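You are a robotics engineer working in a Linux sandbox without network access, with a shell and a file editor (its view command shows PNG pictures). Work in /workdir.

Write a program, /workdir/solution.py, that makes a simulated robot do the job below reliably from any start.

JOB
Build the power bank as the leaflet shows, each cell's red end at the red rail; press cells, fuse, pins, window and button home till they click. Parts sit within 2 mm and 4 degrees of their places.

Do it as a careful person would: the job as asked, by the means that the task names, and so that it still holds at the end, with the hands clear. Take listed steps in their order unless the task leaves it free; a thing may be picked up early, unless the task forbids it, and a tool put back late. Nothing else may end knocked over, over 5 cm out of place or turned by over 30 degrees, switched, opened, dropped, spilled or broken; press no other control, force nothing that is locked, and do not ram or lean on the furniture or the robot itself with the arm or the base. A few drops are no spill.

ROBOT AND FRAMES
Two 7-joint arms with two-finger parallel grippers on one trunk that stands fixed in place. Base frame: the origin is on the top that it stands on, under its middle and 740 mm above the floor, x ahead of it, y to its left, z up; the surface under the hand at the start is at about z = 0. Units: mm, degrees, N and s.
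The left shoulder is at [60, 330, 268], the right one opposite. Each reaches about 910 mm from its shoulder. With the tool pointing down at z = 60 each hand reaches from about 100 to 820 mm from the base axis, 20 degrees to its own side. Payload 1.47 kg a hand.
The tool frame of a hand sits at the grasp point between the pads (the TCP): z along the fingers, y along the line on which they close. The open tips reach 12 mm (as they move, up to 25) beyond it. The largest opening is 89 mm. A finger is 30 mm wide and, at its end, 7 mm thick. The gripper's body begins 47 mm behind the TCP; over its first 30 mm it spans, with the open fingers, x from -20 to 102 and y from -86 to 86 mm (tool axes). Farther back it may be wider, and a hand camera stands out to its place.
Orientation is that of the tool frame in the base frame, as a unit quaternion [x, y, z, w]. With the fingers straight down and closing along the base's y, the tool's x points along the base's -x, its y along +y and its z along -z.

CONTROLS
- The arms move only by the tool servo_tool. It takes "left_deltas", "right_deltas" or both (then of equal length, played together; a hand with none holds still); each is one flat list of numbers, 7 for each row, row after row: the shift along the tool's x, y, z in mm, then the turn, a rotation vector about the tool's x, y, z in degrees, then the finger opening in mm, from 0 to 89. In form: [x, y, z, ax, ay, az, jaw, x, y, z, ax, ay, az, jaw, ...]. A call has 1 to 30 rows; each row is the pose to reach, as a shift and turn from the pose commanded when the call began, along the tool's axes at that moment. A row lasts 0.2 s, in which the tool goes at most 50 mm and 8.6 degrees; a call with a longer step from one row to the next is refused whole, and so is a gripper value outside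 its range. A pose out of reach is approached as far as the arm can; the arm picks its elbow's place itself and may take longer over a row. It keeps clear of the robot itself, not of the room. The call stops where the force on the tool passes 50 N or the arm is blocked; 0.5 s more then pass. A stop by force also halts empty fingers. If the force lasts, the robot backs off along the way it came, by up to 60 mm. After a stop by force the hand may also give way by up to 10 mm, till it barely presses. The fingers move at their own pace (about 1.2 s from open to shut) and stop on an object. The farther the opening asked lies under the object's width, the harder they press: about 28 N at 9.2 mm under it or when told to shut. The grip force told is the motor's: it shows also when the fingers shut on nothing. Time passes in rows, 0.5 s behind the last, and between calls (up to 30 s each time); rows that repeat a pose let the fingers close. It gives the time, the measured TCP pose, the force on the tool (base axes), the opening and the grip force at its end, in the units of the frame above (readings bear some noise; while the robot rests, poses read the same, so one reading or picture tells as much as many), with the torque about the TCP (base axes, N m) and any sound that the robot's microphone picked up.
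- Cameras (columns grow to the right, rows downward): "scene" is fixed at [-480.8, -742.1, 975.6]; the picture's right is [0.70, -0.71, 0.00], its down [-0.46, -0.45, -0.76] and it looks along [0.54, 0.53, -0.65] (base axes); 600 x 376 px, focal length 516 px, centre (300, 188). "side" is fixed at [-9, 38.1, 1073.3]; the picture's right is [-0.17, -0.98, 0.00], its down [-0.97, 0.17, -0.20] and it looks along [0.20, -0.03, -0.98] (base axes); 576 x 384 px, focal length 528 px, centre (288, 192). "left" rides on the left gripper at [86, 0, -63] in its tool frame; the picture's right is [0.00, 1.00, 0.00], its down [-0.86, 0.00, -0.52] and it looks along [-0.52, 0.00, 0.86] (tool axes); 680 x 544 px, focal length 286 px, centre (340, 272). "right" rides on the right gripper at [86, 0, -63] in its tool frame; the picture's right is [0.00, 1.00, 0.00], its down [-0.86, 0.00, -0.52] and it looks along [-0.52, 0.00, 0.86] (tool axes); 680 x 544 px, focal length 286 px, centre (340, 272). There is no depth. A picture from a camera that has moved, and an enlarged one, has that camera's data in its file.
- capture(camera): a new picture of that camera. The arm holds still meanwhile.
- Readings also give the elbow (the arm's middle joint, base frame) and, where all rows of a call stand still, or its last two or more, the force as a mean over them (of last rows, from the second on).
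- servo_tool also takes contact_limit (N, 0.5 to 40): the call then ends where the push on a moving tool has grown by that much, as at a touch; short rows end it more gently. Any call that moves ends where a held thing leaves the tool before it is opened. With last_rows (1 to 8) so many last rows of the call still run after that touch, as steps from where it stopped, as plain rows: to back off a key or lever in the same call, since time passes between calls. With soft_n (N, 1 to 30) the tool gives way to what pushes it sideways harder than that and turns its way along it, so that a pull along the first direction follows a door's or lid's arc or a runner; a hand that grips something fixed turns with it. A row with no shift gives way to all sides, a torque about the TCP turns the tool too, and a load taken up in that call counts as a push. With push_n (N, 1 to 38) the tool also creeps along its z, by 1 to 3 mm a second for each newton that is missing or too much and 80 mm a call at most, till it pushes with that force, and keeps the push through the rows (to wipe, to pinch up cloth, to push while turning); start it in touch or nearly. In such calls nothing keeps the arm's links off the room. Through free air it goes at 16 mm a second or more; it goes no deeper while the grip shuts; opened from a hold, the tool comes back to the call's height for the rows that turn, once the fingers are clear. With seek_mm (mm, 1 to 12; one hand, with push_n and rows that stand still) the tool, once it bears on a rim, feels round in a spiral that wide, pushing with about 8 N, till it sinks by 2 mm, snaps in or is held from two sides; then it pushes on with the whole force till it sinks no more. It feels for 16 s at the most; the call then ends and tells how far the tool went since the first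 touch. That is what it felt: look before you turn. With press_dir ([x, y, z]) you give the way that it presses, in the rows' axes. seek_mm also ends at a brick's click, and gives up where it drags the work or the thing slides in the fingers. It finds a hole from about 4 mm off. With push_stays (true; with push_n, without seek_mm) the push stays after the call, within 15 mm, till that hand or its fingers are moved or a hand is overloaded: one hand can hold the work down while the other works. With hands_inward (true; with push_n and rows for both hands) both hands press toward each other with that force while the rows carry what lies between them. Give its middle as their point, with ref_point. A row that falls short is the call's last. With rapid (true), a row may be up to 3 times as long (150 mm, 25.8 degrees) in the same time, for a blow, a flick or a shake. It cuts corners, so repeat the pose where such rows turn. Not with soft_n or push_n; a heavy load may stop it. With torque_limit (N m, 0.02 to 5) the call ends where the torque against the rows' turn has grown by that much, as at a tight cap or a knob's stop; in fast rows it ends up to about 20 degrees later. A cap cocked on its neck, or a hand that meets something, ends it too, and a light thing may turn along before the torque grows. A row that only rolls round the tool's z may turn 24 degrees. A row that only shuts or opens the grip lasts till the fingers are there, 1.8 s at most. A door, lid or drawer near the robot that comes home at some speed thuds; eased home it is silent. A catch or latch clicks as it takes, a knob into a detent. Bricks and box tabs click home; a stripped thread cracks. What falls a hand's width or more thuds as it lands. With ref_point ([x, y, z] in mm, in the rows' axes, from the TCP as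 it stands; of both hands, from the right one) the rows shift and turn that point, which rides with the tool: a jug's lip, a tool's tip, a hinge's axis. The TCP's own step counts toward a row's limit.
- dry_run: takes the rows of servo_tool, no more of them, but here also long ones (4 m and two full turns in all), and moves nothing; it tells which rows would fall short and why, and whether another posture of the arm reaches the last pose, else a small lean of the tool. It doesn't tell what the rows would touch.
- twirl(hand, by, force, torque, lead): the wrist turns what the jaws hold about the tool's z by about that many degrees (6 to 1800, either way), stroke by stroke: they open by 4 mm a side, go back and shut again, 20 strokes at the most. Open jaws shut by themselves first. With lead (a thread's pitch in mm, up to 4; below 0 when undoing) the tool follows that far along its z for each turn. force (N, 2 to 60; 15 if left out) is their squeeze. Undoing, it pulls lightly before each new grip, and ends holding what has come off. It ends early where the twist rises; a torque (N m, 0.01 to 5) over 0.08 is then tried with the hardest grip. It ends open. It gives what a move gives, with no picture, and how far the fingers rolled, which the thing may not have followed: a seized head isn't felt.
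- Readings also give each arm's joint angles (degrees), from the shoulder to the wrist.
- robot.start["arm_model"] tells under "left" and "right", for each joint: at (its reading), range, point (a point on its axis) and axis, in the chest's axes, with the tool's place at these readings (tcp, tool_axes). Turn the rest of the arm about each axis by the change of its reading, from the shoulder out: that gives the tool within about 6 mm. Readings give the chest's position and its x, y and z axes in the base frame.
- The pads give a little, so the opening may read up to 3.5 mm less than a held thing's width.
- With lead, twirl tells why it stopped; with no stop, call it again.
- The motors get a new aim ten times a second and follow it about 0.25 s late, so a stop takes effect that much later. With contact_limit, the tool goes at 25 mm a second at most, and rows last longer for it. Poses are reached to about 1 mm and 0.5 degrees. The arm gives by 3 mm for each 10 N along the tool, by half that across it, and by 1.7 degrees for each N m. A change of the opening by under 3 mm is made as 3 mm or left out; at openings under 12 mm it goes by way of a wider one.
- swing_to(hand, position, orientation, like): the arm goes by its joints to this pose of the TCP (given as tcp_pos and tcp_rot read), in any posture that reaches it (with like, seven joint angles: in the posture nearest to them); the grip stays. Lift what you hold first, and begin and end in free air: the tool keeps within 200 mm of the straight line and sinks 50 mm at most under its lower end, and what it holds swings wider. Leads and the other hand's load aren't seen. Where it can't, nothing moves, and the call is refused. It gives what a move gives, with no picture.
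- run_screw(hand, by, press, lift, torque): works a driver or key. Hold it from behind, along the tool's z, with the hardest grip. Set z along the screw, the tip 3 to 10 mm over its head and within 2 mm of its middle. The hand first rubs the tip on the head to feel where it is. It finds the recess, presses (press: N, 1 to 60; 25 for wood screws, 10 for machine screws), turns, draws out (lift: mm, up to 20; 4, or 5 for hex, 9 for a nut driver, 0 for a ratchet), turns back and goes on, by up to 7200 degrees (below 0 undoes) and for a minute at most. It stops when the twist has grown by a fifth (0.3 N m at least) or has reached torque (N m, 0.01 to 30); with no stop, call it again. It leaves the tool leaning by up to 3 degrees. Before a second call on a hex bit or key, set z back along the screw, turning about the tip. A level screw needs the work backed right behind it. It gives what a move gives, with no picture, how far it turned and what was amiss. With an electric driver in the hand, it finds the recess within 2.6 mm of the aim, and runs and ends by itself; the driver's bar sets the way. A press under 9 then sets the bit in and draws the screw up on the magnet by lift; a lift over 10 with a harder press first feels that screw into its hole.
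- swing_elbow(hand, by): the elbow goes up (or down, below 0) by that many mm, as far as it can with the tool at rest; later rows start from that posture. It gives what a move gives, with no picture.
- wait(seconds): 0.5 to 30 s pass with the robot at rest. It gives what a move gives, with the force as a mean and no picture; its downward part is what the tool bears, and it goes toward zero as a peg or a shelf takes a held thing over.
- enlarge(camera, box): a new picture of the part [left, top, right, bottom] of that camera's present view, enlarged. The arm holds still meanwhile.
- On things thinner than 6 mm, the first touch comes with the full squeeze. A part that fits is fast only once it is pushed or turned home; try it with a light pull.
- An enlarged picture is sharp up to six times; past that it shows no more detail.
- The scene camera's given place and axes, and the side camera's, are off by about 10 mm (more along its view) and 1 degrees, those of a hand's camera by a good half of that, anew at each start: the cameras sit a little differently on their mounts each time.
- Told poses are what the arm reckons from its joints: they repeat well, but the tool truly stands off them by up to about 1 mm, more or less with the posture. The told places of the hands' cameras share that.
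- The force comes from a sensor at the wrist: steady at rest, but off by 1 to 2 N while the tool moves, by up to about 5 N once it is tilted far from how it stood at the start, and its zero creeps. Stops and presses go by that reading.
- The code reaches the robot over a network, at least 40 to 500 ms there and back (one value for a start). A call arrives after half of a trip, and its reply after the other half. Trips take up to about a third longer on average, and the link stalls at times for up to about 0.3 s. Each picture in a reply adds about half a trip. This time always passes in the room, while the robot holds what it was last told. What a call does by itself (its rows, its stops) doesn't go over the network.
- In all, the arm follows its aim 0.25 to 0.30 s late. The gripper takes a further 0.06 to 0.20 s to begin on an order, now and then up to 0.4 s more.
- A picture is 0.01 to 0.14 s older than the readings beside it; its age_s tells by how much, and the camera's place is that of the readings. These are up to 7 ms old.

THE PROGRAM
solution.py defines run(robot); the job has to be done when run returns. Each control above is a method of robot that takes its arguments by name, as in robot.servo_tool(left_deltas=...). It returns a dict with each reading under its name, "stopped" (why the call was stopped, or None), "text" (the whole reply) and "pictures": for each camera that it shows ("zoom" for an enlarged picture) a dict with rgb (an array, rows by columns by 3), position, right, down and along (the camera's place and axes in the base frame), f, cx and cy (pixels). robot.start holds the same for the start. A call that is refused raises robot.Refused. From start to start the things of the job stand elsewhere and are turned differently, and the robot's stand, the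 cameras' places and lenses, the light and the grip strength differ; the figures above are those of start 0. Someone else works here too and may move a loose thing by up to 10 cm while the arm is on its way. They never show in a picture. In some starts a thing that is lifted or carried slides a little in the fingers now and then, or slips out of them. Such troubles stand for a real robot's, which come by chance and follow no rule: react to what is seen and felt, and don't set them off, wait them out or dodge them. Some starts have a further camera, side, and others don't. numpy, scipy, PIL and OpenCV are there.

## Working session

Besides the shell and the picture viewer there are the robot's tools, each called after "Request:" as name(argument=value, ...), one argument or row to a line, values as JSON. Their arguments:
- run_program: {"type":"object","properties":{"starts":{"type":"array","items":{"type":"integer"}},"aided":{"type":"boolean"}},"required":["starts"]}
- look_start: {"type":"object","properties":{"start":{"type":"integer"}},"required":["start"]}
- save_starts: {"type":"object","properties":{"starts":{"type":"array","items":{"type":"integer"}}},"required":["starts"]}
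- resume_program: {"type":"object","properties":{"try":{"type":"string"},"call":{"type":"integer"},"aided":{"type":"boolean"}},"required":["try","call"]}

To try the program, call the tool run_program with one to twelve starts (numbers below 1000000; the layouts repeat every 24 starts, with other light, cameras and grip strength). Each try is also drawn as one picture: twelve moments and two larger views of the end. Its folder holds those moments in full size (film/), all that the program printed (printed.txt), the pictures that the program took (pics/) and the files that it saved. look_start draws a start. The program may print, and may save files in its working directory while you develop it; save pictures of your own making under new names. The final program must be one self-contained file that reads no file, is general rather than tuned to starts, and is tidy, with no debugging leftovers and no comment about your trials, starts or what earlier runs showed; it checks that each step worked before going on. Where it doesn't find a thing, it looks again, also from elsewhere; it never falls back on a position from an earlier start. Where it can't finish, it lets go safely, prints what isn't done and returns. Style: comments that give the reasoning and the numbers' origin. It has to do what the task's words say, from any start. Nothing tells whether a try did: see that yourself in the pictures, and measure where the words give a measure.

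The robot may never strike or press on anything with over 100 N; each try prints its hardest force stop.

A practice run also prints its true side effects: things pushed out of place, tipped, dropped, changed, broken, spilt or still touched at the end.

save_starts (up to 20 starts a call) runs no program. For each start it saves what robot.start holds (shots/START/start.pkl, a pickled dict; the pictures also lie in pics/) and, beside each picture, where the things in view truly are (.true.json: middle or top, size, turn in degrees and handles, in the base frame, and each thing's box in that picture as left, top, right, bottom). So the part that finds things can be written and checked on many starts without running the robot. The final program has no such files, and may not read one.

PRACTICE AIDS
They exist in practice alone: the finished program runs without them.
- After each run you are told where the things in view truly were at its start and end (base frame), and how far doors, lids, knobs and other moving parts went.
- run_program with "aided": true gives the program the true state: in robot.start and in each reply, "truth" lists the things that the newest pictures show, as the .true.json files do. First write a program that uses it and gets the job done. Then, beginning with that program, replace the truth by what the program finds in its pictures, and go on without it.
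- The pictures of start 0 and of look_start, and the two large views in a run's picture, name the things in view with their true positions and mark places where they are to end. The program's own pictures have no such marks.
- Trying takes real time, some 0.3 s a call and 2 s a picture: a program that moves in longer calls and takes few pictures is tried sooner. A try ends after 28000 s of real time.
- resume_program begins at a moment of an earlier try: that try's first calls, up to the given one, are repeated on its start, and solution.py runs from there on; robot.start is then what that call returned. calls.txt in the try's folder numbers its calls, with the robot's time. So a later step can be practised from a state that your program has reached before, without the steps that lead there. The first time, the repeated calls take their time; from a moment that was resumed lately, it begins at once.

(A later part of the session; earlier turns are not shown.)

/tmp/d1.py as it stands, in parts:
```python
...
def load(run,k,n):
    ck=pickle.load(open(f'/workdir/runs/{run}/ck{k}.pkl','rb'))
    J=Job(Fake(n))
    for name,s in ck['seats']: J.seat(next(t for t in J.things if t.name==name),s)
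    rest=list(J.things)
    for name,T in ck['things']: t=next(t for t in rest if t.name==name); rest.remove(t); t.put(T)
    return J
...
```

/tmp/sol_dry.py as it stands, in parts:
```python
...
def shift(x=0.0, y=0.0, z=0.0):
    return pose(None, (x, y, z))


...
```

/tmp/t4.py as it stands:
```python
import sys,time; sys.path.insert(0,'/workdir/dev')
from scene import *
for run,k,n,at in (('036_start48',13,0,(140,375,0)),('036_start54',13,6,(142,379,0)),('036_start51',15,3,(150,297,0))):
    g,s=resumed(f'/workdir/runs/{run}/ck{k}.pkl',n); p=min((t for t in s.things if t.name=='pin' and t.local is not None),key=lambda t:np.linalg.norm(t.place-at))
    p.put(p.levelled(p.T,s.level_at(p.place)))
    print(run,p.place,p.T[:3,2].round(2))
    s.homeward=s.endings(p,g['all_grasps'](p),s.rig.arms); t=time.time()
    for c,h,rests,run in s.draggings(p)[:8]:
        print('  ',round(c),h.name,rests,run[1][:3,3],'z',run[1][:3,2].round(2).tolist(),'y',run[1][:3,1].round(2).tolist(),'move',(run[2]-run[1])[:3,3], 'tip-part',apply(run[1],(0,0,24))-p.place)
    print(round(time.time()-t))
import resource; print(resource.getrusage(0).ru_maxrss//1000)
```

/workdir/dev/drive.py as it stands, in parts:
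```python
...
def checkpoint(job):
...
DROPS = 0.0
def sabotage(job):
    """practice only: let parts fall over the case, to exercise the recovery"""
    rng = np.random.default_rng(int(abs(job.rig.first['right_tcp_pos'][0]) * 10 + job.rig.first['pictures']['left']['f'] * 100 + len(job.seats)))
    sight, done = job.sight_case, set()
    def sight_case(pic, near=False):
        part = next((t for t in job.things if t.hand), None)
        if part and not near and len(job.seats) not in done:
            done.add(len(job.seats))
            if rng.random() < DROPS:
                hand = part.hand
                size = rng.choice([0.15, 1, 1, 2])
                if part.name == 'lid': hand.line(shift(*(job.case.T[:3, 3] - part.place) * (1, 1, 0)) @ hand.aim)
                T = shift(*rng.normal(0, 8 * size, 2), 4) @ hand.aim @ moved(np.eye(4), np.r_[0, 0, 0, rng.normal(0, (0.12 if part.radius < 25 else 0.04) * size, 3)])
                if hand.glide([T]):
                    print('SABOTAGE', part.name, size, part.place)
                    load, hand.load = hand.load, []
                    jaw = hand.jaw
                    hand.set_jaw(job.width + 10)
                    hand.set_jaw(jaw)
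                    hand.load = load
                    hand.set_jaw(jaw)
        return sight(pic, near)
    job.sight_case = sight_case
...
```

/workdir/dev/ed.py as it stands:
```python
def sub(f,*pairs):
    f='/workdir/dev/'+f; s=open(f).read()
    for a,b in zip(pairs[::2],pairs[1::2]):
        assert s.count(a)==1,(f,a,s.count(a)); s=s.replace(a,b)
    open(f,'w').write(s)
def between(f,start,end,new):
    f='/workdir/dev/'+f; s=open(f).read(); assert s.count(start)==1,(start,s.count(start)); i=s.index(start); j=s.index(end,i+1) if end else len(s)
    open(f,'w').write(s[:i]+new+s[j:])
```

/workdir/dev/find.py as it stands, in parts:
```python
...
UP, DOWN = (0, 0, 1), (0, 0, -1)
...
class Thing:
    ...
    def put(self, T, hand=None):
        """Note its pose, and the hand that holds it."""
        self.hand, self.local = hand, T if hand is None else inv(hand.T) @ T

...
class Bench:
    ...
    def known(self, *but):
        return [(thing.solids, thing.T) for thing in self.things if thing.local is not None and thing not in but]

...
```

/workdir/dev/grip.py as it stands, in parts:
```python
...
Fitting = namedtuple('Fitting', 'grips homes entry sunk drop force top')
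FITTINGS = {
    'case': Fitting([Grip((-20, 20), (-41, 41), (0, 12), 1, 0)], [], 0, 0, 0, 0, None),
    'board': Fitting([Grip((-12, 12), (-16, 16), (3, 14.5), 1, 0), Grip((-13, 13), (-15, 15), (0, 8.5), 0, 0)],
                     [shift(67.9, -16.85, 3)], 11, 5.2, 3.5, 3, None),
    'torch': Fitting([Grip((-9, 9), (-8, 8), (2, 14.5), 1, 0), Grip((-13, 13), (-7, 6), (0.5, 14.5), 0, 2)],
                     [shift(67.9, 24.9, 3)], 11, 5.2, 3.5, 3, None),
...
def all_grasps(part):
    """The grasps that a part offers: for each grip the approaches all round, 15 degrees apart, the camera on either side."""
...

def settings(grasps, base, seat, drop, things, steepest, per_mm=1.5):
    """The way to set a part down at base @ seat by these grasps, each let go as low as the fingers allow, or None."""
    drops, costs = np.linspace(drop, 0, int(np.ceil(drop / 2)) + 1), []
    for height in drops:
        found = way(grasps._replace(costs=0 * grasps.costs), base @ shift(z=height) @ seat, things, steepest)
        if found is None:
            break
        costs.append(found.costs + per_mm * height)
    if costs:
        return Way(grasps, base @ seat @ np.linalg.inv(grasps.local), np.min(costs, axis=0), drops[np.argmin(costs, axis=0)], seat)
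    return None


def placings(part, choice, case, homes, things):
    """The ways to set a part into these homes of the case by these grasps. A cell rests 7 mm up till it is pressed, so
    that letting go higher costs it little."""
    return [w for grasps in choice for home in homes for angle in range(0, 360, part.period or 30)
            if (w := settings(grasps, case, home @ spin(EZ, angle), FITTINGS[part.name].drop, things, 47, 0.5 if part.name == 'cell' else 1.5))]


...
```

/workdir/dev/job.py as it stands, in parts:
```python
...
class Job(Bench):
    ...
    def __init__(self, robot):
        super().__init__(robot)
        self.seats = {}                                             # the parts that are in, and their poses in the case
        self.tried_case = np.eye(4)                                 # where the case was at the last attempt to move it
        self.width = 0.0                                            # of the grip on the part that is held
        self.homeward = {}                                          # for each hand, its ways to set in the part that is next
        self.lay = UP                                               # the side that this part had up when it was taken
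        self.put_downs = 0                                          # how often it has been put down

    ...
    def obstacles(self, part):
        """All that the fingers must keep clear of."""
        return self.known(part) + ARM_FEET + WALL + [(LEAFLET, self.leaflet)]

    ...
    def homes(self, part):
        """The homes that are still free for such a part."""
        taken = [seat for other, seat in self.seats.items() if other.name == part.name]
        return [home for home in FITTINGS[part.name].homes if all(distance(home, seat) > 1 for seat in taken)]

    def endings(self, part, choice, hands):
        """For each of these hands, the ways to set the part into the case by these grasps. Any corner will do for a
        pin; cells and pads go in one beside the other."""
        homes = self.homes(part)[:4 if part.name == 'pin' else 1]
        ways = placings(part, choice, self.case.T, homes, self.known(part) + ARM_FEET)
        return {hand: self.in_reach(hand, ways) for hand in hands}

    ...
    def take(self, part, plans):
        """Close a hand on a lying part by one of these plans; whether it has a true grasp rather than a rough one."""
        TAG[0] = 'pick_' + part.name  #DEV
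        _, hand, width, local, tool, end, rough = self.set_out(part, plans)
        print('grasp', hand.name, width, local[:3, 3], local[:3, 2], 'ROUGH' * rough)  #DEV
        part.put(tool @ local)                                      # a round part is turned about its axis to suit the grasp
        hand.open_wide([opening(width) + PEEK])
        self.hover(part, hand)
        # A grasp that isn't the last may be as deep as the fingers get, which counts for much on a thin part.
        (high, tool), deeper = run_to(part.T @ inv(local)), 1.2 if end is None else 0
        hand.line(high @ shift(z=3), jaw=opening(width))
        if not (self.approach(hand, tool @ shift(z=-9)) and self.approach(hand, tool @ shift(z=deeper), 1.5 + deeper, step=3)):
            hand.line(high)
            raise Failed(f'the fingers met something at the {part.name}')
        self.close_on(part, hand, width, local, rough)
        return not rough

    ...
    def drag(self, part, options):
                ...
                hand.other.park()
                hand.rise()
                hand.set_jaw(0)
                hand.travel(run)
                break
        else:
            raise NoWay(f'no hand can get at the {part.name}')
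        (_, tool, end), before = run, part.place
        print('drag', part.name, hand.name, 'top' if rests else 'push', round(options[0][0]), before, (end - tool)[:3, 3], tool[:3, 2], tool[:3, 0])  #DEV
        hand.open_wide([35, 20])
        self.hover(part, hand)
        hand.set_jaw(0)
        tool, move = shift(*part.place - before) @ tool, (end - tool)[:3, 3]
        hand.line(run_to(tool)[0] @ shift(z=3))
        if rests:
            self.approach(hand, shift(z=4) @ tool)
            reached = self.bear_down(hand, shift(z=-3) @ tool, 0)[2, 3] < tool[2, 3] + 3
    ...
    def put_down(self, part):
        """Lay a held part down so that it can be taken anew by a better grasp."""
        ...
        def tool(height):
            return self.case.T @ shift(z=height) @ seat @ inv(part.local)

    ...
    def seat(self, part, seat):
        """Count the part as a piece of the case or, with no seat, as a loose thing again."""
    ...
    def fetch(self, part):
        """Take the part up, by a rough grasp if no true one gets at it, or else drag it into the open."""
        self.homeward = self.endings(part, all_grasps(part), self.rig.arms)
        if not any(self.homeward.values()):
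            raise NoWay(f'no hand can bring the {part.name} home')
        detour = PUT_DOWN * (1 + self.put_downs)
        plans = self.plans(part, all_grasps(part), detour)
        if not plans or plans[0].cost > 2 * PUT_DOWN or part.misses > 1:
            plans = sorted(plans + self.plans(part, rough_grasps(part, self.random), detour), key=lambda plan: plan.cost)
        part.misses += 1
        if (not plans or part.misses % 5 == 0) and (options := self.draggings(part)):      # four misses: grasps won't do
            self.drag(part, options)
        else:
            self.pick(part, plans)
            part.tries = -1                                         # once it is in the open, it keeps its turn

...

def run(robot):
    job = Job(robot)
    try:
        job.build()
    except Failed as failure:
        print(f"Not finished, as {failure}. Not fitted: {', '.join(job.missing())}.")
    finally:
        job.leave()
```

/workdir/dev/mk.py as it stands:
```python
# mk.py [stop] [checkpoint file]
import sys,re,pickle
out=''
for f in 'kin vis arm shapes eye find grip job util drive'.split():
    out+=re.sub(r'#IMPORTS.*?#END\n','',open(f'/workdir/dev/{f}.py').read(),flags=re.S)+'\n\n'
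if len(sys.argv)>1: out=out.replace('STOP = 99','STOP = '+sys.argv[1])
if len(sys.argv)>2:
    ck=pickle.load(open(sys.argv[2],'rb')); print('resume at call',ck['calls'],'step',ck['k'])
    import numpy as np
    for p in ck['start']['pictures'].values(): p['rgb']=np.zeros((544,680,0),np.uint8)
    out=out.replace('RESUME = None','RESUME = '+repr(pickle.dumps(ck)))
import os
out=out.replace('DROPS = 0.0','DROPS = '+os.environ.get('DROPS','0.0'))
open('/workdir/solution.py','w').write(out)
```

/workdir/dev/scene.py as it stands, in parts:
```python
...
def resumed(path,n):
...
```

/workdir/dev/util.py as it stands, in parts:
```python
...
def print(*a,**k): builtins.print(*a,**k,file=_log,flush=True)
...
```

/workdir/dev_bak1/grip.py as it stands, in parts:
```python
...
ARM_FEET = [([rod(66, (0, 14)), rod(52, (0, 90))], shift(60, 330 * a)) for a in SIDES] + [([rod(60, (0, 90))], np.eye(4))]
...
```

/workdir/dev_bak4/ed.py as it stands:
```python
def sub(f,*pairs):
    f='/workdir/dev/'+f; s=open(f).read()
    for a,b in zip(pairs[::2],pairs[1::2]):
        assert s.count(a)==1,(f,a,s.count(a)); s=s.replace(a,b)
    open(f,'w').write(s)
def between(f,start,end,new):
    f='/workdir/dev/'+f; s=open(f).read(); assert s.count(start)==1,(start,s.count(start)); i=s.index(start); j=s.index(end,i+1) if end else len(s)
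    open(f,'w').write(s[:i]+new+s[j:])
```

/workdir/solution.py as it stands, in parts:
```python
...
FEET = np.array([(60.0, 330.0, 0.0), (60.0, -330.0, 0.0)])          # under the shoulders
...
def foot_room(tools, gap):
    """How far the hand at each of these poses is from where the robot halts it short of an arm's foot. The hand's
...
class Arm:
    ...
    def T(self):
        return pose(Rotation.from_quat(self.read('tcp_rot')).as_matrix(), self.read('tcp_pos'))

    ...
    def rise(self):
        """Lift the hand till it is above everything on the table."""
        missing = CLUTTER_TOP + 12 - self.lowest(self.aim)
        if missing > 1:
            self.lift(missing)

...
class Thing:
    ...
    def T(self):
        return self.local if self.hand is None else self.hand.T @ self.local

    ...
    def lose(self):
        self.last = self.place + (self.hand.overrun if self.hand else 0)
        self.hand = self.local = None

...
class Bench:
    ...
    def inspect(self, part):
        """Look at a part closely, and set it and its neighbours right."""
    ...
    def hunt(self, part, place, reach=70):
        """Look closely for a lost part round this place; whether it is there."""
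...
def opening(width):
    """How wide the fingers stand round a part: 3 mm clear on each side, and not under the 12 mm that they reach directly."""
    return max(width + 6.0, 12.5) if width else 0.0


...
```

```bash
sleep 20; cat /tmp/o4.txt; pgrep -f t4.py; cd /workdir/dev; cat > /tmp/t7.py <<'EOF'
import sys,time; sys.path.insert(0,'/workdir/dev')
from scene import *
g,s=resumed('/workdir/runs/037_start24/ck11.pkl',0)
b=next(p for p in s.seats if p.name=='board'); s.seat(b,None); b.put(shift(80,90,-3)@b.T)
for drop in (3.5,6,8,10,14):
    ways=[w for gr in g['all_grasps'](b) if (w:=g['settings'](gr,s.case.T,g['FITTINGS']['board'].homes[0],drop,s.known(b)+g['ARM_FEET'],47))]
    print(drop,len(ways),sorted((round(w.costs.min()),w.drops[w.costs.argmin()],w.grasps.width) for w in ways)[:3])
EOF
export OMP_NUM_THREADS=1 OPENBLAS_NUM_THREADS=1;  timeout 300 python3 /tmp/t7.py
```

```text
20993
20995
3.5 0 []
6 0 []
8 7 [(25, np.float64(8.0), 32.0), (25, np.float64(8.0), 32.0), (28, np.float64(8.0), 32.0)]
10 13 [(19, np.float64(10.0), 32.0), (19, np.float64(10.0), 32.0), (20, np.float64(10.0), 32.0)]
14 17 [(18, np.float64(12.0), 32.0), (18, np.float64(12.0), 32.0), (19, np.float64(10.0), 32.0)]
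```

```bash
cd /workdir/dev; cat > /tmp/e1.py <<'EOF'
import sys; sys.path.insert(0,'/workdir/dev')
from ed import *
sub('grip.py','def placings(part, choice, case, homes, things):','def placings(part, choice, case, homes, drop, things):',
'FITTINGS[part.name].drop, things, 47,','drop, things, 47,')
sub('job.py','''placings(part, choice, self.case.T, homes, self.known(part) + ARM_FEET)''','''placings(part, choice, self.case.T, homes, self.drop, self.known(part) + ARM_FEET)''',
'''        self.lay = UP                                               # the side that this part had up when it was taken
''','''        self.drop = 0.0                                             # how far over its home this part may be let go
        self.lay = UP                                               # the side that it had up when it was taken
''',
'''        self.homeward = self.endings(part, all_grasps(part), self.rig.arms)
        if not any(self.homeward.values()):
''','''        for self.drop in np.add(FITTINGS[part.name].drop, (0, 7)):  # one that jumped out may have its neighbours in the way
            self.homeward = self.endings(part, all_grasps(part), self.rig.arms)
            if any(self.homeward.values()):
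                break
        else:
''')
EOF
python3 /tmp/e1.py; sleep 100; cat /tmp/o4.txt; pgrep -f t4.py
```

```text
036_start48 [138.04 375.63   6.83] [0.49 0.87 0.  ]
   162 left False [158.58 362.8   28.62] z [-0.67, 0.32, -0.67] y [-0.73, -0.14, 0.67] move [ 0. 63.  0.] tip-part [ 4.43 -5.26  5.69]
   176 left False [158.58 362.8   28.62] z [-0.67, 0.32, -0.67] y [-0.73, -0.14, 0.67] move [ 0. 51.  0.] tip-part [ 4.43 -5.26  5.69]
   179 right False [158.58 362.8   28.62] z [-0.67, 0.32, -0.67] y [-0.73, -0.14, 0.67] move [ 0. 51.  0.] tip-part [ 4.43 -5.26  5.69]
   193 left False [158.58 362.8   28.62] z [-0.67, 0.32, -0.67] y [-0.73, -0.14, 0.67] move [ 0. 39.  0.] tip-part [ 4.43 -5.26  5.69]
   196 right False [158.58 362.8   28.62] z [-0.67, 0.32, -0.67] y [-0.73, -0.14, 0.67] move [ 0. 39.  0.] tip-part [ 4.43 -5.26  5.69]
   204 left False [163.46 363.07  27.15] z [-0.69, 0.19, -0.7] y [-0.73, -0.17, 0.67] move [-31.5   54.56   0.  ] tip-part [ 8.94 -7.98  3.49]
   205 left False [141.36 404.58  30.38] z [-0.64, 0.0, -0.77] y [-0.72, -0.34, 0.6] move [ 19.5  -33.77   0.  ] tip-part [-12.01  29.03   5.09]
   209 left False [158.58 362.8   28.62] z [-0.67, 0.32, -0.67] y [-0.73, -0.14, 0.67] move [ 0. 27.  0.] tip-part [ 4.43 -5.26  5.69]
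41
036_start54 [142.85 379.75   6.82] [-0.61 -0.8   0.  ]
   153 left False [141.18 401.46  27.02] z [-0.66, 0.01, -0.75] y [-0.75, -0.05, 0.66] move [ 31.5  -54.56   0.  ] tip-part [-17.5   22.06   2.16]
   177 left False [141.18 401.46  27.02] z [-0.66, 0.01, -0.75] y [-0.75, -0.05, 0.66] move [ 25.5  -44.17   0.  ] tip-part [-17.5   22.06   2.16]
   195 left False [162.17 354.11  26.41] z [-0.68, -0.0, -0.73] y [-0.73, -0.02, 0.68] move [-31.5   54.56   0.  ] tip-part [  3.01 -25.64   1.98]
   207 left False [141.18 401.46  27.02] z [-0.66, 0.01, -0.75] y [-0.75, -0.05, 0.66] move [ 19.5  -33.77   0.  ] tip-part [-17.5   22.06   2.16]
   207 left False [162.17 354.11  26.41] z [-0.68, -0.0, -0.73] y [-0.73, -0.02, 0.68] move [-25.5   44.17   0.  ] tip-part [  3.01 -25.64   1.98]
   209 left False [162.18 378.47  32.16] z [-0.69, 0.01, -0.73] y [-0.66, -0.42, 0.62] move [-19.5   33.77   0.  ] tip-part [ 2.87 -1.08  7.87]
   220 left False [162.18 378.47  32.16] z [-0.69, 0.01, -0.73] y [-0.66, -0.42, 0.62] move [-13.5   23.38   0.  ] tip-part [ 2.87 -1.08  7.87]
   222 right False [157.73 369.44  33.82] z [-0.53, 0.39, -0.75] y [0.75, -0.19, -0.63] move [ 0. 27.  0.] tip-part [ 2.16 -0.86  8.97]
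40
036_start51 [149.2  297.56  10.81] [0.96 0.27 0.  ]
   122 left False [170.48 316.57  37.79] z [-0.51, 0.32, -0.8] y [0.84, -0.01, -0.54] move [  0. -63.   0.] tip-part [ 9.11 26.79  7.81]
   122 right False [170.48 316.57  37.79] z [-0.51, 0.32, -0.8] y [0.84, -0.01, -0.54] move [  0. -63.   0.] tip-part [ 9.11 26.79  7.81]
   138 right False [170.48 316.57  37.79] z [-0.51, 0.32, -0.8] y [0.84, -0.01, -0.54] move [  0. -51.   0.] tip-part [ 9.11 26.79  7.81]
   138 left False [170.48 316.57  37.79] z [-0.51, 0.32, -0.8] y [0.84, -0.01, -0.54] move [  0. -51.   0.] tip-part [ 9.11 26.79  7.81]
   163 right False [170.48 316.57  37.79] z [-0.51, 0.32, -0.8] y [0.84, -0.01, -0.54] move [  0. -39.   0.] tip-part [ 9.11 26.79  7.81]
   163 left False [170.48 316.57  37.79] z [-0.51, 0.32, -0.8] y [0.84, -0.01, -0.54] move [  0. -39.   0.] tip-part [ 9.11 26.79  7.81]
   170 left False [175.86 315.18  37.22] z [-0.65, 0.12, -0.75] y [0.63, -0.48, -0.62] move [-31.5  -54.56   0.  ] tip-part [11.1  20.51  8.36]
   172 right False [175.86 315.18  37.22] z [-0.65, 0.12, -0.75] y [0.63, -0.48, -0.62] move [-31.5  -54.56   0.  ] tip-part [11.1  20.51  8.36]
30
395
```

```bash
cd /workdir/dev; cat > /tmp/e1.py <<'EOF'
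import sys; sys.path.insert(0,'/workdir/dev')
from ed import *
sub('drive.py','''        sabotage(job)
''','''        sabotage(job)
        if HARD: return hard(job)
''','''def run(robot):
''','''HARD = 0
def hard(job):
    """practice only: fetch the parts by the arm's foot first"""
    checkpoint(job)
    for part in [t for t in job.things if t.local is not None and t.radius < 40 and np.linalg.norm(t.place - FEET[0]) < 155]:
        print('==== 0', part.name, 'call', job.rig.calls, part.place); job.put_downs = 0
        for _ in range(7):
            try:
                if part.local is None: job.hunt(part, part.last)
                job.inspect(part); job.fetch(part)
                if part.hand: job.put_down(part)
                if job.put_downs: break
            except Failed as f:
                print('FAILED', f, job.rig.calls)
                if part.hand: part.lose()
                for h in job.rig.arms: h.rise()
        else: print('FAILED for good')
    print('==== 0 end call', job.rig.calls)
def run(robot):
''')
sub('mk.py',"open('/workdir/solution.py','w')","out=out.replace('HARD = 0','HARD = '+os.environ.get('HARD','0'))\nopen('/workdir/solution.py','w')")
sub('job.py',"tool[:3, 2], tool[:3, 0])  #DEV","tool[:3, 2], tool[:3, 0], 'foot', foot_room(np.array([tool, end]), 0))  #DEV",
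"'ROUGH' * rough)  #DEV","'ROUGH' * rough, 'foot', foot_room(tool[None], opening(width)))  #DEV")
EOF
python3 /tmp/e1.py; HARD=1 python3 mk.py; python3 - <<'EOF'
import pickle,numpy as np
for n in range(24):
    f=pickle.load(open(f'/workdir/dev/found/{n}.pkl','rb'))
    print(n,[(nm,T[:2,3].round().tolist()) for nm,T in f if 'tray' not in nm and np.linalg.norm(T[:2,3]-(60,330))<135 or T[1,3]>420 or T[0,3]>400])
EOF
```

```text
0 [('pin', [141.0, 372.0])]
1 [('board', [170.0, 393.0])]
2 [('pin', [179.0, 295.0])]
3 [('pin', [149.0, 297.0]), ('torch', [178.0, 352.0])]
4 []
5 [('cell', [194.0, 423.0])]
6 [('pin', [142.0, 380.0])]
7 [('board', [184.0, 381.0])]
8 [('torch', [154.0, 350.0])]
9 [('pin', [133.0, 224.0])]
10 [('cell', [408.0, 137.0]), ('torch', [162.0, 324.0])]
11 []
12 []
13 [('pin', [130.0, 257.0]), ('torch', [185.0, 374.0])]
14 [('torch', [168.0, 404.0])]
15 []
16 [('torch', [154.0, 379.0]), ('board', [164.0, 326.0])]
17 [('board', [174.0, 391.0])]
18 [('torch', [187.0, 347.0])]
19 [('pin', [140.0, 248.0]), ('torch', [164.0, 373.0])]
20 [('torch', [171.0, 404.0])]
21 [('board', [180.0, 388.0])]
22 []
23 [('pin', [136.0, 259.0])]
```

Request:
run_program(
  starts=[48,51,54,37,16,19],
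  aided=true,
)

```text
start 48: the program ran to its end; ended at 500 s after 145 calls; force stops 0; side effects: none; picture: runs/038_start48/film.png
truly, at the start (base frame, mm): power bank case middle [176.0, -70.0, 13.0], turned 54.0 degrees; socket board middle [267.0, 369.0, 8.0], turned -138.0 degrees; torch module middle [204.0, 199.0, 12.0], turned 125.0 degrees; cell pad middle [224.0, -310.0, 14.0], turned -90.0 degrees; cell pad middle [179.0, -310.0, 14.0], turned -90.0 degrees; power bank lid middle [306.0, -310.0, 18.0], turned -90.0 degrees; flat fuse middle [271.0, 44.0, 3.0], turned 157.0 degrees; round cell middle [222.0, 279.0, 13.0], turned -128.0 degrees; round cell middle [313.0, 239.0, 14.0], turned 90.0 degrees; round cell middle [313.0, 203.0, 14.0], turned -90.0 degrees; round cell middle [313.0, 167.0, 14.0], turned -90.0 degrees; round cell middle [387.0, 154.0, 9.0], turned -1.0 degrees; round cell middle [313.0, 95.0, 14.0], turned -90.0 degrees; corner pin middle [372.0, 375.0, 7.0], turned 74.0 degrees; corner pin middle [140.0, 374.0, 7.0], turned -119.0 degrees; corner pin middle [136.0, 198.0, 7.0], turned 167.0 degrees
truly, at the end (base frame, mm): power bank case middle [176.0, -70.0, 13.0], turned 54.0 degrees; socket board middle [267.0, 369.0, 8.0], turned -138.0 degrees; torch module middle [205.0, 199.0, 12.0], turned 125.0 degrees; cell pad middle [224.0, -310.0, 14.0], turned -90.0 degrees; cell pad middle [179.0, -310.0, 14.0], turned -90.0 degrees; power bank lid middle [306.0, -310.0, 18.0], turned -90.0 degrees; flat fuse middle [271.0, 44.0, 3.0], turned 157.0 degrees; round cell middle [223.0, 280.0, 13.0], turned -128.0 degrees; round cell middle [314.0, 239.0, 14.0], turned 90.0 degrees; round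 cell middle [314.0, 203.0, 14.0], turned -90.0 degrees; round cell middle [314.0, 167.0, 14.0], turned -90.0 degrees; round cell middle [387.0, 154.0, 9.0], turned -1.0 degrees; round cell middle [314.0, 95.0, 14.0], turned -90.0 degrees; corner pin middle [97.0, 400.0, 7.0], turned 150.0 degrees; corner pin middle [282.0, -91.0, 7.0], turned 84.0 degrees; display window middle [170.0, 74.0, 10.0], turned 80.0 degrees

start 51: the program ran to its end; ended at 336 s after 158 calls; force stops 0; side effects: none; picture: runs/038_start51/film.png
truly, at the start (base frame, mm): power bank case middle [192.0, -67.0, 13.0], turned -105.0 degrees; socket board middle [238.0, 256.0, 12.0], turned 39.0 degrees; torch module middle [178.0, 352.0, 8.0], turned 17.0 degrees; cell pad middle [228.0, -312.0, 14.0], turned -90.0 degrees; cell pad middle [183.0, -312.0, 14.0], turned -90.0 degrees; power bank lid middle [310.0, -312.0, 18.0], turned -90.0 degrees; flat fuse middle [291.0, -34.0, 3.0], turned -92.0 degrees; round cell middle [387.0, 363.0, 9.0], turned -37.0 degrees; round cell middle [275.0, 398.0, 9.0], turned 4.0 degrees; round cell middle [313.0, 203.0, 14.0], turned -90.0 degrees; round cell middle [313.0, 167.0, 14.0], turned -90.0 degrees; round cell middle [313.0, 131.0, 14.0], turned 90.0 degrees; round cell middle [313.0, 95.0, 14.0], turned -90.0 degrees; corner pin middle [227.0, 318.0, 7.0], turned 89.0 degrees; corner pin middle [359.0, 245.0, 11.0], turned 173.0 degrees; corner pin middle [150.0, 297.0, 11.0], turned -52.0 degrees
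truly, at the end (base frame, mm): power bank case middle [192.0, -67.0, 13.0], turned -105.0 degrees; socket board middle [238.0, 256.0, 12.0], turned 39.0 degrees; torch module middle [351.0, -10.0, 8.0], turned -60.0 degrees; cell pad middle [228.0, -312.0, 14.0], turned -90.0 degrees; cell pad middle [183.0, -312.0, 14.0], turned -90.0 degrees; power bank lid middle [310.0, -312.0, 18.0], turned -90.0 degrees; flat fuse middle [291.0, -34.0, 3.0], turned -92.0 degrees; round cell middle [387.0, 363.0, 9.0], turned -37.0 degrees; round cell middle [275.0, 398.0, 9.0], turned 4.0 degrees; round cell middle [313.0, 203.0, 14.0], turned -90.0 degrees; round cell middle [313.0, 167.0, 14.0], turned -90.0 degrees; round cell middle [313.0, 131.0, 14.0], turned 90.0 degrees; round cell middle [313.0, 95.0, 14.0], turned -90.0 degrees; corner pin middle [227.0, 318.0, 7.0], turned 89.0 degrees; corner pin middle [359.0, 245.0, 11.0], turned 138.0 degrees; corner pin middle [320.0, -89.0, 7.0], turned 1.0 degrees

start 54: the program ran to its end; ended at 305 s after 119 calls; force stops 0; side effects: none; picture: runs/038_start54/film.png
truly, at the start (base frame, mm): power bank case middle [179.0, -65.0, 13.0], turned 91.0 degrees; socket board middle [234.0, 407.0, 8.0], turned -142.0 degrees; torch module middle [384.0, 318.0, 9.0], turned -103.0 degrees; cell pad middle [228.0, -312.0, 14.0], turned -90.0 degrees; cell pad middle [183.0, -312.0, 14.0], turned -90.0 degrees; power bank lid middle [310.0, -312.0, 18.0], turned -90.0 degrees; flat fuse middle [266.0, 157.0, 7.0], turned -73.0 degrees; round cell middle [313.0, 275.0, 14.0], turned -90.0 degrees; round cell middle [308.0, 381.0, 9.0], turned -38.0 degrees; round cell middle [313.0, 203.0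, 14.0], turned -90.0 degrees; round cell middle [313.0, 167.0, 14.0], turned -90.0 degrees; round cell middle [401.0, 144.0, 9.0], turned -171.0 degrees; round cell middle [313.0, 95.0, 14.0], turned -90.0 degrees; corner pin middle [142.0, 379.0, 7.0], turned 118.0 degrees; corner pin middle [203.0, 204.0, 11.0], turned 20.0 degrees; corner pin middle [160.0, 229.0, 11.0], turned -42.0 degrees
truly, at the end (base frame, mm): power bank case middle [179.0, -65.0, 13.0], turned 91.0 degrees; socket board middle [234.0, 407.0, 8.0], turned -142.0 degrees; torch module middle [384.0, 318.0, 9.0], turned -103.0 degrees; cell pad middle [228.0, -312.0, 14.0], turned -90.0 degrees; cell pad middle [183.0, -312.0, 14.0], turned -90.0 degrees; power bank lid middle [310.0, -312.0, 18.0], turned -90.0 degrees; flat fuse middle [266.0, 157.0, 7.0], turned -73.0 degrees; round cell middle [313.0, 275.0, 14.0], turned -90.0 degrees; round cell middle [308.0, 381.0, 9.0], turned -38.0 degrees; round cell middle [313.0, 203.0, 14.0], turned -90.0 degrees; round cell middle [313.0, 167.0, 14.0], turned -90.0 degrees; round cell middle [401.0, 144.0, 9.0], turned -171.0 degrees; round cell middle [313.0, 95.0, 14.0], turned -90.0 degrees; corner pin middle [128.0, 293.0, 13.0], turned -5.0 degrees; corner pin middle [203.0, 204.0, 11.0], turned 20.0 degrees; corner pin middle [302.0, 3.0, 7.0], turned -118.0 degrees
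 File "solution.py", line 42, in apply
    return np.asarray(points, float) @ T[:3, :3].T + T[:3, 3]
                                       ~^^^^^^^^
TypeError: 'NoneType' object is not subscriptable

start 37: the program ran to its end; ended at 362 s after 192 calls; force stops 0; side effects: none; picture: runs/038_start37/film.png
truly, at the start (base frame, mm): power bank case middle [213.0, -70.0, 13.0], turned -90.0 degrees; socket board middle [312.0, 279.0, 12.0], turned 71.0 degrees; torch module middle [182.0, 375.0, 8.0], turned 78.0 degrees; cell pad middle [229.0, -308.0, 14.0], turned -88.0 degrees; cell pad middle [184.0, -310.0, 14.0], turned -88.0 degrees; power bank lid middle [311.0, -305.0, 18.0], turned -88.0 degrees; flat fuse middle [214.0, 160.0, 7.0], turned 160.0 degrees; round cell middle [385.0, 359.0, 9.0], turned -14.0 degrees; round cell middle [313.0, 239.0, 14.0], turned 90.0 degrees; round cell middle [313.0, 203.0, 14.0], turned -90.0 degrees; round cell middle [313.0, 167.0, 14.0], turned -90.0 degrees; round cell middle [313.0, 131.0, 14.0], turned 90.0 degrees; round cell middle [313.0, 95.0, 14.0], turned -90.0 degrees; corner pin middle [130.0, 257.0, 7.0], turned -148.0 degrees; corner pin middle [285.0, 341.0, 7.0], turned -63.0 degrees; corner pin middle [262.0, 160.0, 11.0], turned -31.0 degrees
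truly, at the end (base frame, mm): power bank case middle [213.0, -70.0, 13.0], turned -90.0 degrees; socket board middle [312.0, 279.0, 12.0], turned 71.0 degrees; torch module middle [290.0, 30.0, 8.0], turned 90.0 degrees; cell pad middle [229.0, -308.0, 14.0], turned -88.0 degrees; cell pad middle [184.0, -310.0, 14.0], turned -88.0 degrees; power bank lid middle [311.0, -305.0, 18.0], turned -88.0 degrees; flat fuse middle [214.0, 160.0, 7.0], turned 160.0 degrees; round cell middle [385.0, 359.0, 9.0], turned -14.0 degrees; round cell middle [313.0, 239.0, 14.0], turned 90.0 degrees; round cell middle [313.0, 203.0, 14.0], turned -90.0 degrees; round cell middle [313.0, 167.0, 14.0], turned -90.0 degrees; round cell middle [313.0, 131.0, 14.0], turned 90.0 degrees; round cell middle [313.0, 95.0, 14.0], turned -90.0 degrees; corner pin middle [360.0, 1.0, 7.0], turned -180.0 degrees; corner pin middle [262.0, 160.0, 11.0], turned -31.0 degrees; display window middle [300.0, -12.0, 5.0], turned -165.0 degrees

start 16: the program ran to its end; ended at 229 s after 119 calls; force stops 0; side effects: none; picture: runs/038_start16/film.png
truly, at the start (base frame, mm): power bank case middle [221.0, -75.0, 13.0], turned -89.0 degrees; socket board middle [164.0, 326.0, 8.0], turned -91.0 degrees; torch module middle [153.0, 378.0, 8.0], turned -79.0 degrees; cell pad middle [228.0, -312.0, 14.0], turned -90.0 degrees; cell pad middle [183.0, -312.0, 14.0], turned -90.0 degrees; power bank lid middle [310.0, -312.0, 18.0], turned -90.0 degrees; flat fuse middle [145.0, 42.0, 3.0], turned 70.0 degrees; round cell middle [318.0, 395.0, 9.0], turned 65.0 degrees; round cell middle [313.0, 239.0, 14.0], turned 90.0 degrees; round cell middle [313.0, 203.0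, 14.0], turned -90.0 degrees; round cell middle [313.0, 167.0, 14.0], turned -90.0 degrees; round cell middle [313.0, 131.0, 14.0], turned 90.0 degrees; round cell middle [313.0, 95.0, 14.0], turned -90.0 degrees; corner pin middle [377.0, 254.0, 10.0], turned -4.0 degrees; corner pin middle [384.0, 327.0, 7.0], turned 59.0 degrees; corner pin middle [204.0, 261.0, 11.0], turned 121.0 degrees
truly, at the end (base frame, mm): power bank case middle [221.0, -75.0, 13.0], turned -89.0 degrees; socket board middle [319.0, -71.0, 8.0], turned 120.0 degrees; cell pad middle [228.0, -312.0, 14.0], turned -90.0 degrees; cell pad middle [183.0, -312.0, 14.0], turned -90.0 degrees; power bank lid middle [310.0, -312.0, 18.0], turned -90.0 degrees; flat fuse middle [145.0, 42.0, 3.0], turned 70.0 degrees; round cell middle [318.0, 395.0, 9.0], turned 65.0 degrees; round cell middle [313.0, 239.0, 14.0], turned 90.0 degrees; round cell middle [313.0, 203.0, 14.0], turned -90.0 degrees; round cell middle [313.0, 167.0, 14.0], turned -90.0 degrees; round cell middle [313.0, 131.0, 14.0], turned 90.0 degrees; round cell middle [313.0, 95.0, 14.0], turned -90.0 degrees; corner pin middle [377.0, 254.0, 10.0], turned -4.0 degrees; corner pin middle [384.0, 327.0, 7.0], turned 59.0 degrees; corner pin middle [204.0, 261.0, 11.0], turned 121.0 degrees; corner pin middle [167.0, 118.0, 11.0], turned -3.0 degrees

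start 19: the program ran to its end; ended at 249 s after 121 calls; force stops 0; side effects: none; picture: runs/038_start19/film.png
truly, at the start (base frame, mm): power bank case middle [213.0, -70.0, 13.0], turned -90.0 degrees; socket board middle [219.0, 223.0, 12.0], turned 80.0 degrees; torch module middle [164.0, 373.0, 8.0], turned -36.0 degrees; cell pad middle [228.0, -312.0, 14.0], turned -90.0 degrees; cell pad middle [183.0, -312.0, 14.0], turned -90.0 degrees; power bank lid middle [310.0, -312.0, 18.0], turned -90.0 degrees; flat fuse middle [213.0, 138.0, 7.0], turned 3.0 degrees; round cell middle [313.0, 275.0, 14.0], turned -90.0 degrees; round cell middle [313.0, 239.0, 14.0], turned 90.0 degrees; round cell middle [313.0, 203.0, 14.0], turned -90.0 degrees; round cell middle [313.0, 167.0, 14.0], turned -90.0 degrees; round cell middle [313.0, 131.0, 14.0], turned 90.0 degrees; round cell middle [353.0, 12.0, 9.0], turned -99.0 degrees; corner pin middle [283.0, 302.0, 11.0], turned -112.0 degrees; corner pin middle [159.0, 177.0, 11.0], turned -19.0 degrees; corner pin middle [140.0, 248.0, 10.0], turned -164.0 degrees
truly, at the end (base frame, mm): power bank case middle [213.0, -70.0, 13.0], turned -90.0 degrees; socket board middle [219.0, 223.0, 12.0], turned 80.0 degrees; torch module middle [310.0, -130.0, 8.0], turned -120.0 degrees; cell pad middle [228.0, -312.0, 14.0], turned -90.0 degrees; cell pad middle [183.0, -312.0, 14.0], turned -90.0 degrees; power bank lid middle [310.0, -312.0, 18.0], turned -90.0 degrees; flat fuse middle [213.0, 138.0, 7.0], turned 3.0 degrees; round cell middle [313.0, 275.0, 14.0], turned -90.0 degrees; round cell middle [313.0, 239.0, 14.0], turned 90.0 degrees; round cell middle [313.0, 203.0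, 14.0], turned -90.0 degrees; round cell middle [313.0, 167.0, 14.0], turned -90.0 degrees; round cell middle [313.0, 131.0, 14.0], turned 90.0 degrees; round cell middle [353.0, 12.0, 9.0], turned -99.0 degrees; corner pin middle [283.0, 302.0, 11.0], turned -108.0 degrees; corner pin middle [161.0, 176.0, 11.0], turned -26.0 degrees; corner pin middle [375.0, -132.0, 7.0], turned 120.0 degrees
```

```bash
cd /workdir; for r in runs/038*; do echo "## $r"; awk '/^==== 0/,0' $r/log.txt | grep -E "^====|^drag |^inspect|^grasp|FAILED|NOWAY|would meet|Error|^closed" | sed 's/\[.head pan.*//' | cut -c1-190 | head -40; done
```

```text
## runs/038_start16
==== 0 board call 70 clock 100 real 191 cpu 54 rss 266
==== 0 torch call 70 [152.83 378.93   7.42]
inspect torch 0.82 [152.83 378.93   7.42] [153.14 378.38   7.57] up [-0.  0.  1.]
grasp left 26.0 [ 7.18  0.   31.17] [-0.5   0.   -0.87]  foot [10.41]
closed #84 151.7 left [161.4, 379.8, 30.0] F [0.1, 0.0, 0.4] gap 25.9 27.7 
==== 0 board call 91 [164.49 325.46   8.48]
inspect board 0.73 [164.49 325.46   8.48] [163.7  325.68   7.28] up [0. 0. 1.]
grasp left 26.0 [-21.7    0.9   27.89] [ 0.73 -0.11 -0.67] ROUGH foot [6.12]
closed #110 208.6 left [171.0, 328.9, 34.9] F [0.5, 0.1, 2.0] gap 26.9 27.3 
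==== 0 end call 119
## runs/038_start19
==== 0 board call 76 clock 114 real 190 cpu 52 rss 266
==== 0 pin call 76 [139.47 247.76   9.8 ]
inspect pin 0.94 [139.47 247.76   9.8 ] [139.34 247.68   9.59] up [-0.15  0.92 -0.36]
grasp left 5.0 [ 3.12  0.   30.23] [-0.5  -0.    0.87]  foot [25.79]
closed #89 182.4 left [154.7, 243.6, 35.1] F [0.0, 1.9, -0.1] gap 4.9 26.6 
==== 0 torch call 95 [163.62 373.26   7.39]
inspect torch 0.91 [163.62 373.26   7.39] [163.69 373.16   7.42] up [0. 0. 1.]
grasp left 16.0 [10.12  0.   36.81] [-0.5  -0.   -0.87]  foot [5.49]
closed #114 230.2 left [171.2, 367.5, 37.0] F [0.0, 1.8, -0.2] gap 15.9 27.9 
==== 0 end call 121
## runs/038_start37
==== 0 board call 74 clock 99 real 180 cpu 50 rss 273
==== 0 pin call 74 [128.19 257.04   6.1 ]
inspect pin 0.93 [128.19 257.04   6.1 ] [129.02 256.79   6.98] up [-0.02  1.   -0.  ]
drag pin left push 95 [129.02 256.79   6.98] [-31.5  -54.56   0.  ] [-0.46  0.54 -0.7 ] [-0.51 -0.81 -0.3 ] foot [ 5.78 34.41]
NOWAY left 10 3 [ 18.35 161.21  93.78] [ 18.35 161.21  93.78]
NOWAY left 11 5 [  8.15 206.15  93.78] [  8.15 206.15  93.78]
inspect pin 0.05 [ 97.11 202.72   6.77] [ 97.11 202.72   6.83] up [-0.02  1.    0.  ]
FAILED the pin is not where it was 105
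NOWAY left 15 5 [-62.15 207.62  93.  ] [-62.15 207.62  93.  ]
NOWAY left 15 5 [-48.51 251.65  93.  ] [-48.51 251.65  93.  ]
NOWAY left 8 1 [ -4.04 200.77 126.54] [ -4.04 200.77 126.54]
NOWAY left 10 4 [-91.95 207.96 177.92] [-91.95 207.96 177.92]
NOWAY left 14 4 [-62.69 200.43 194.81] [-62.69 200.43 194.81]
inspect pin 0.97 [ 26.82 204.2    5.99] [ 28.12 204.35   6.64] up [ 0.07  1.   -0.  ]
grasp right 13.6 [12.04  0.   19.71] [-0.97 -0.    0.26]  foot [28.12]
closed #152 292.4 right [25.6, 209.7, 28.2] F [0.1, 0.2, -0.1] gap 13.6 28.3 
==== 0 torch call 159 [180.16 374.98   6.89]
inspect torch 0.82 [180.16 374.98   6.89] [181.06 374.49   7.52] up [ 0. -0.  1.]
grasp right 26.0 [-9.5   0.   28.12] [ 0. -0. -1.]  foot [11.22]
closed #182 342.0 right [190.9, 373.1, 26.9] F [0.2, -0.3, 0.3] gap 26.0 28.0 
==== 0 end call 192
## runs/038_start48
==== 0 board call 73 clock 110 real 185 cpu 52 rss 266
==== 0 pin call 73 [141.29 373.86   9.87]
NOWAY left 8 2 [163.   386.82 119.27] [163.   386.82 119.27]
inspect pin 1.0 [141.29 373.86   9.87] [139.9  374.28   6.78] up [-0.  1.  0.]
   dry left left hand would fall short: row 2 (row 2: the arm would meet the robot's body; short by 8.0 mm and 0.0 degrees; another posture of the arm reaches the last pose)
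   dry left left hand would fall short: row 2 (row 2: the arm would meet the robot's body; short by 8.0 mm and 0.0 degrees; another posture of the arm reaches the last pose)
   dry left left hand would fall short: row 2 (row 2: the arm would meet the robot's body; short by 8.0 mm and 0.0 degrees; another posture of the arm reaches the last pose)
   dry left left hand would fall short: row 2 (row 2: the arm would meet the robot's body; short by 8.0 mm and 0.0 degrees; another posture of the arm reaches the last pose)
NOWAY left 5 3 [212.96 366.64  84.99] [158.29 429.65  34.32]
drag pin left push 169 [139.9  374.28   6.78] [-31.5   54.56   0.  ] [-0.71  0.07 -0.7 ] [ 0.06 -0.99 -0.15] foot [10.01 15.3 ]
inspect pin 0.85 [108.35 429.3    6.88] [ 96.28 400.78   5.88] up [0.19 0.98 0.  ]
FAILED no hand can get at the pin 108
inspect pin 1.0 [ 96.28 400.78   5.88] [ 96.69 400.36   6.77] up [0.19 0.98 0.  ]
FAILED no hand can get at the pin 111
inspect pin 1.0 [ 96.69 400.36   6.77] [ 96.47 400.41   6.78] up [0.19 0.98 0.  ]
FAILED no hand can get at the pin 114
inspect pin 1.0 [ 96.47 400.41   6.78] [ 96.38 400.71   6.77] up [0.19 0.98 0.  ]
FAILED no hand can get at the pin 117
inspect pin 1.0 [ 96.38 400.71   6.77] [ 96.3  400.28   6.79] up [ 0.19  0.98 -0.  ]
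FAILED no hand can get at the pin 120
inspect pin 1.0 [ 96.3  400.28   6.79] [ 96.68 400.59   6.79] up [ 0.19  0.98 -0.  ]
FAILED no hand can get at the pin 123
FAILED for good
==== 0 pin call 123 [135.68 197.97   6.12]
inspect pin 0.99 [135.68 197.97   6.12] [135.72 197.63   6.99] up [0.06 1.   0.  ]
grasp right 20.0 [-17.25   4.78  20.75] [ 0.48 -0.88  0.01] ROUGH foot [17.67]
closed #138 484.0 right [121.1, 188.7, 27.2] F [-1.3, 0.1, 0.1] gap 13.7 28.0 
==== 0 end call 145
## runs/038_start51
==== 0 board call 75 clock 104 real 189 cpu 53 rss 269
==== 0 pin call 75 [149.21 297.43  10.64]
inspect pin 0.96 [149.21 297.43  10.64] [149.71 296.74  11.87] up [-0.09  0.99 -0.05]
drag pin left push 126 [149.71 296.74  11.87] [  0. -63.   0.] [-0.59  0.22 -0.77] [-0.08 -0.97 -0.22] foot [ 5.31 27.77]
inspect pin 0.94 [149.09 232.82  11.95] [170.94 245.27  10.62] up [ 0.03  1.   -0.  ]
grasp right 5.0 [21.98  0.   15.37] [ 0.87  0.   -0.5 ]  foot [11.87]
closed #128 271.2 right [160.7, 239.7, 34.1] F [0.0, 0.0, -0.6] gap 4.8 26.1 
==== 0 torch call 134 [177.38 353.16   6.32]
inspect torch 0.75 [177.38 353.16   6.32] [176.87 351.81   7.97] up [ 0. -0.  1.]
grasp right 16.0 [-17.     0.    34.25] [ 0. -0. -1.]  foot [9.96]
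closed #151 320.1 right [194.1, 357.0, 33.9] F [-0.2, -0.2, -0.4] gap 16.0 28.0 
==== 0 end call 158
## runs/038_start54
==== 0 board call 72 clock 125 real 196 cpu 57 rss 267
==== 0 pin call 72 [158.93 230.03  11.72]
inspect pin 1.01 [158.93 230.03  11.72] [159.39 230.22  11.04] up [-0.02  1.   -0.  ]
grasp right 20.0 [15.8  -3.99 19.07] [-0.56  0.75  0.34] ROUGH foot [33.94]
closed #86 216.0 right [156.1, 225.6, 33.9] F [0.7, -0.2, 0.6] gap 17.3 28.0 
==== 0 pin call 92 [141.15 380.01   6.62]
NOWAY left 16 2 [161.15 392.21 119.26] [161.15 392.21 119.26]
inspect pin 1.0 [141.15 380.01   6.62] [141.66 380.18   6.86] up [-0.06  1.   -0.  ]
grasp left 20.0 [ 3.41 -2.02 23.54] [-0.77  0.49  0.4 ] ROUGH foot [4.96]
closed #110 289.9 left [151.9, 381.4, 31.4] F [1.0, 0.1, 6.7] gap 11.5 27.4 
FAILED the left hand has lost its part 111
TypeError: 'NoneType' object is not subscriptable
```

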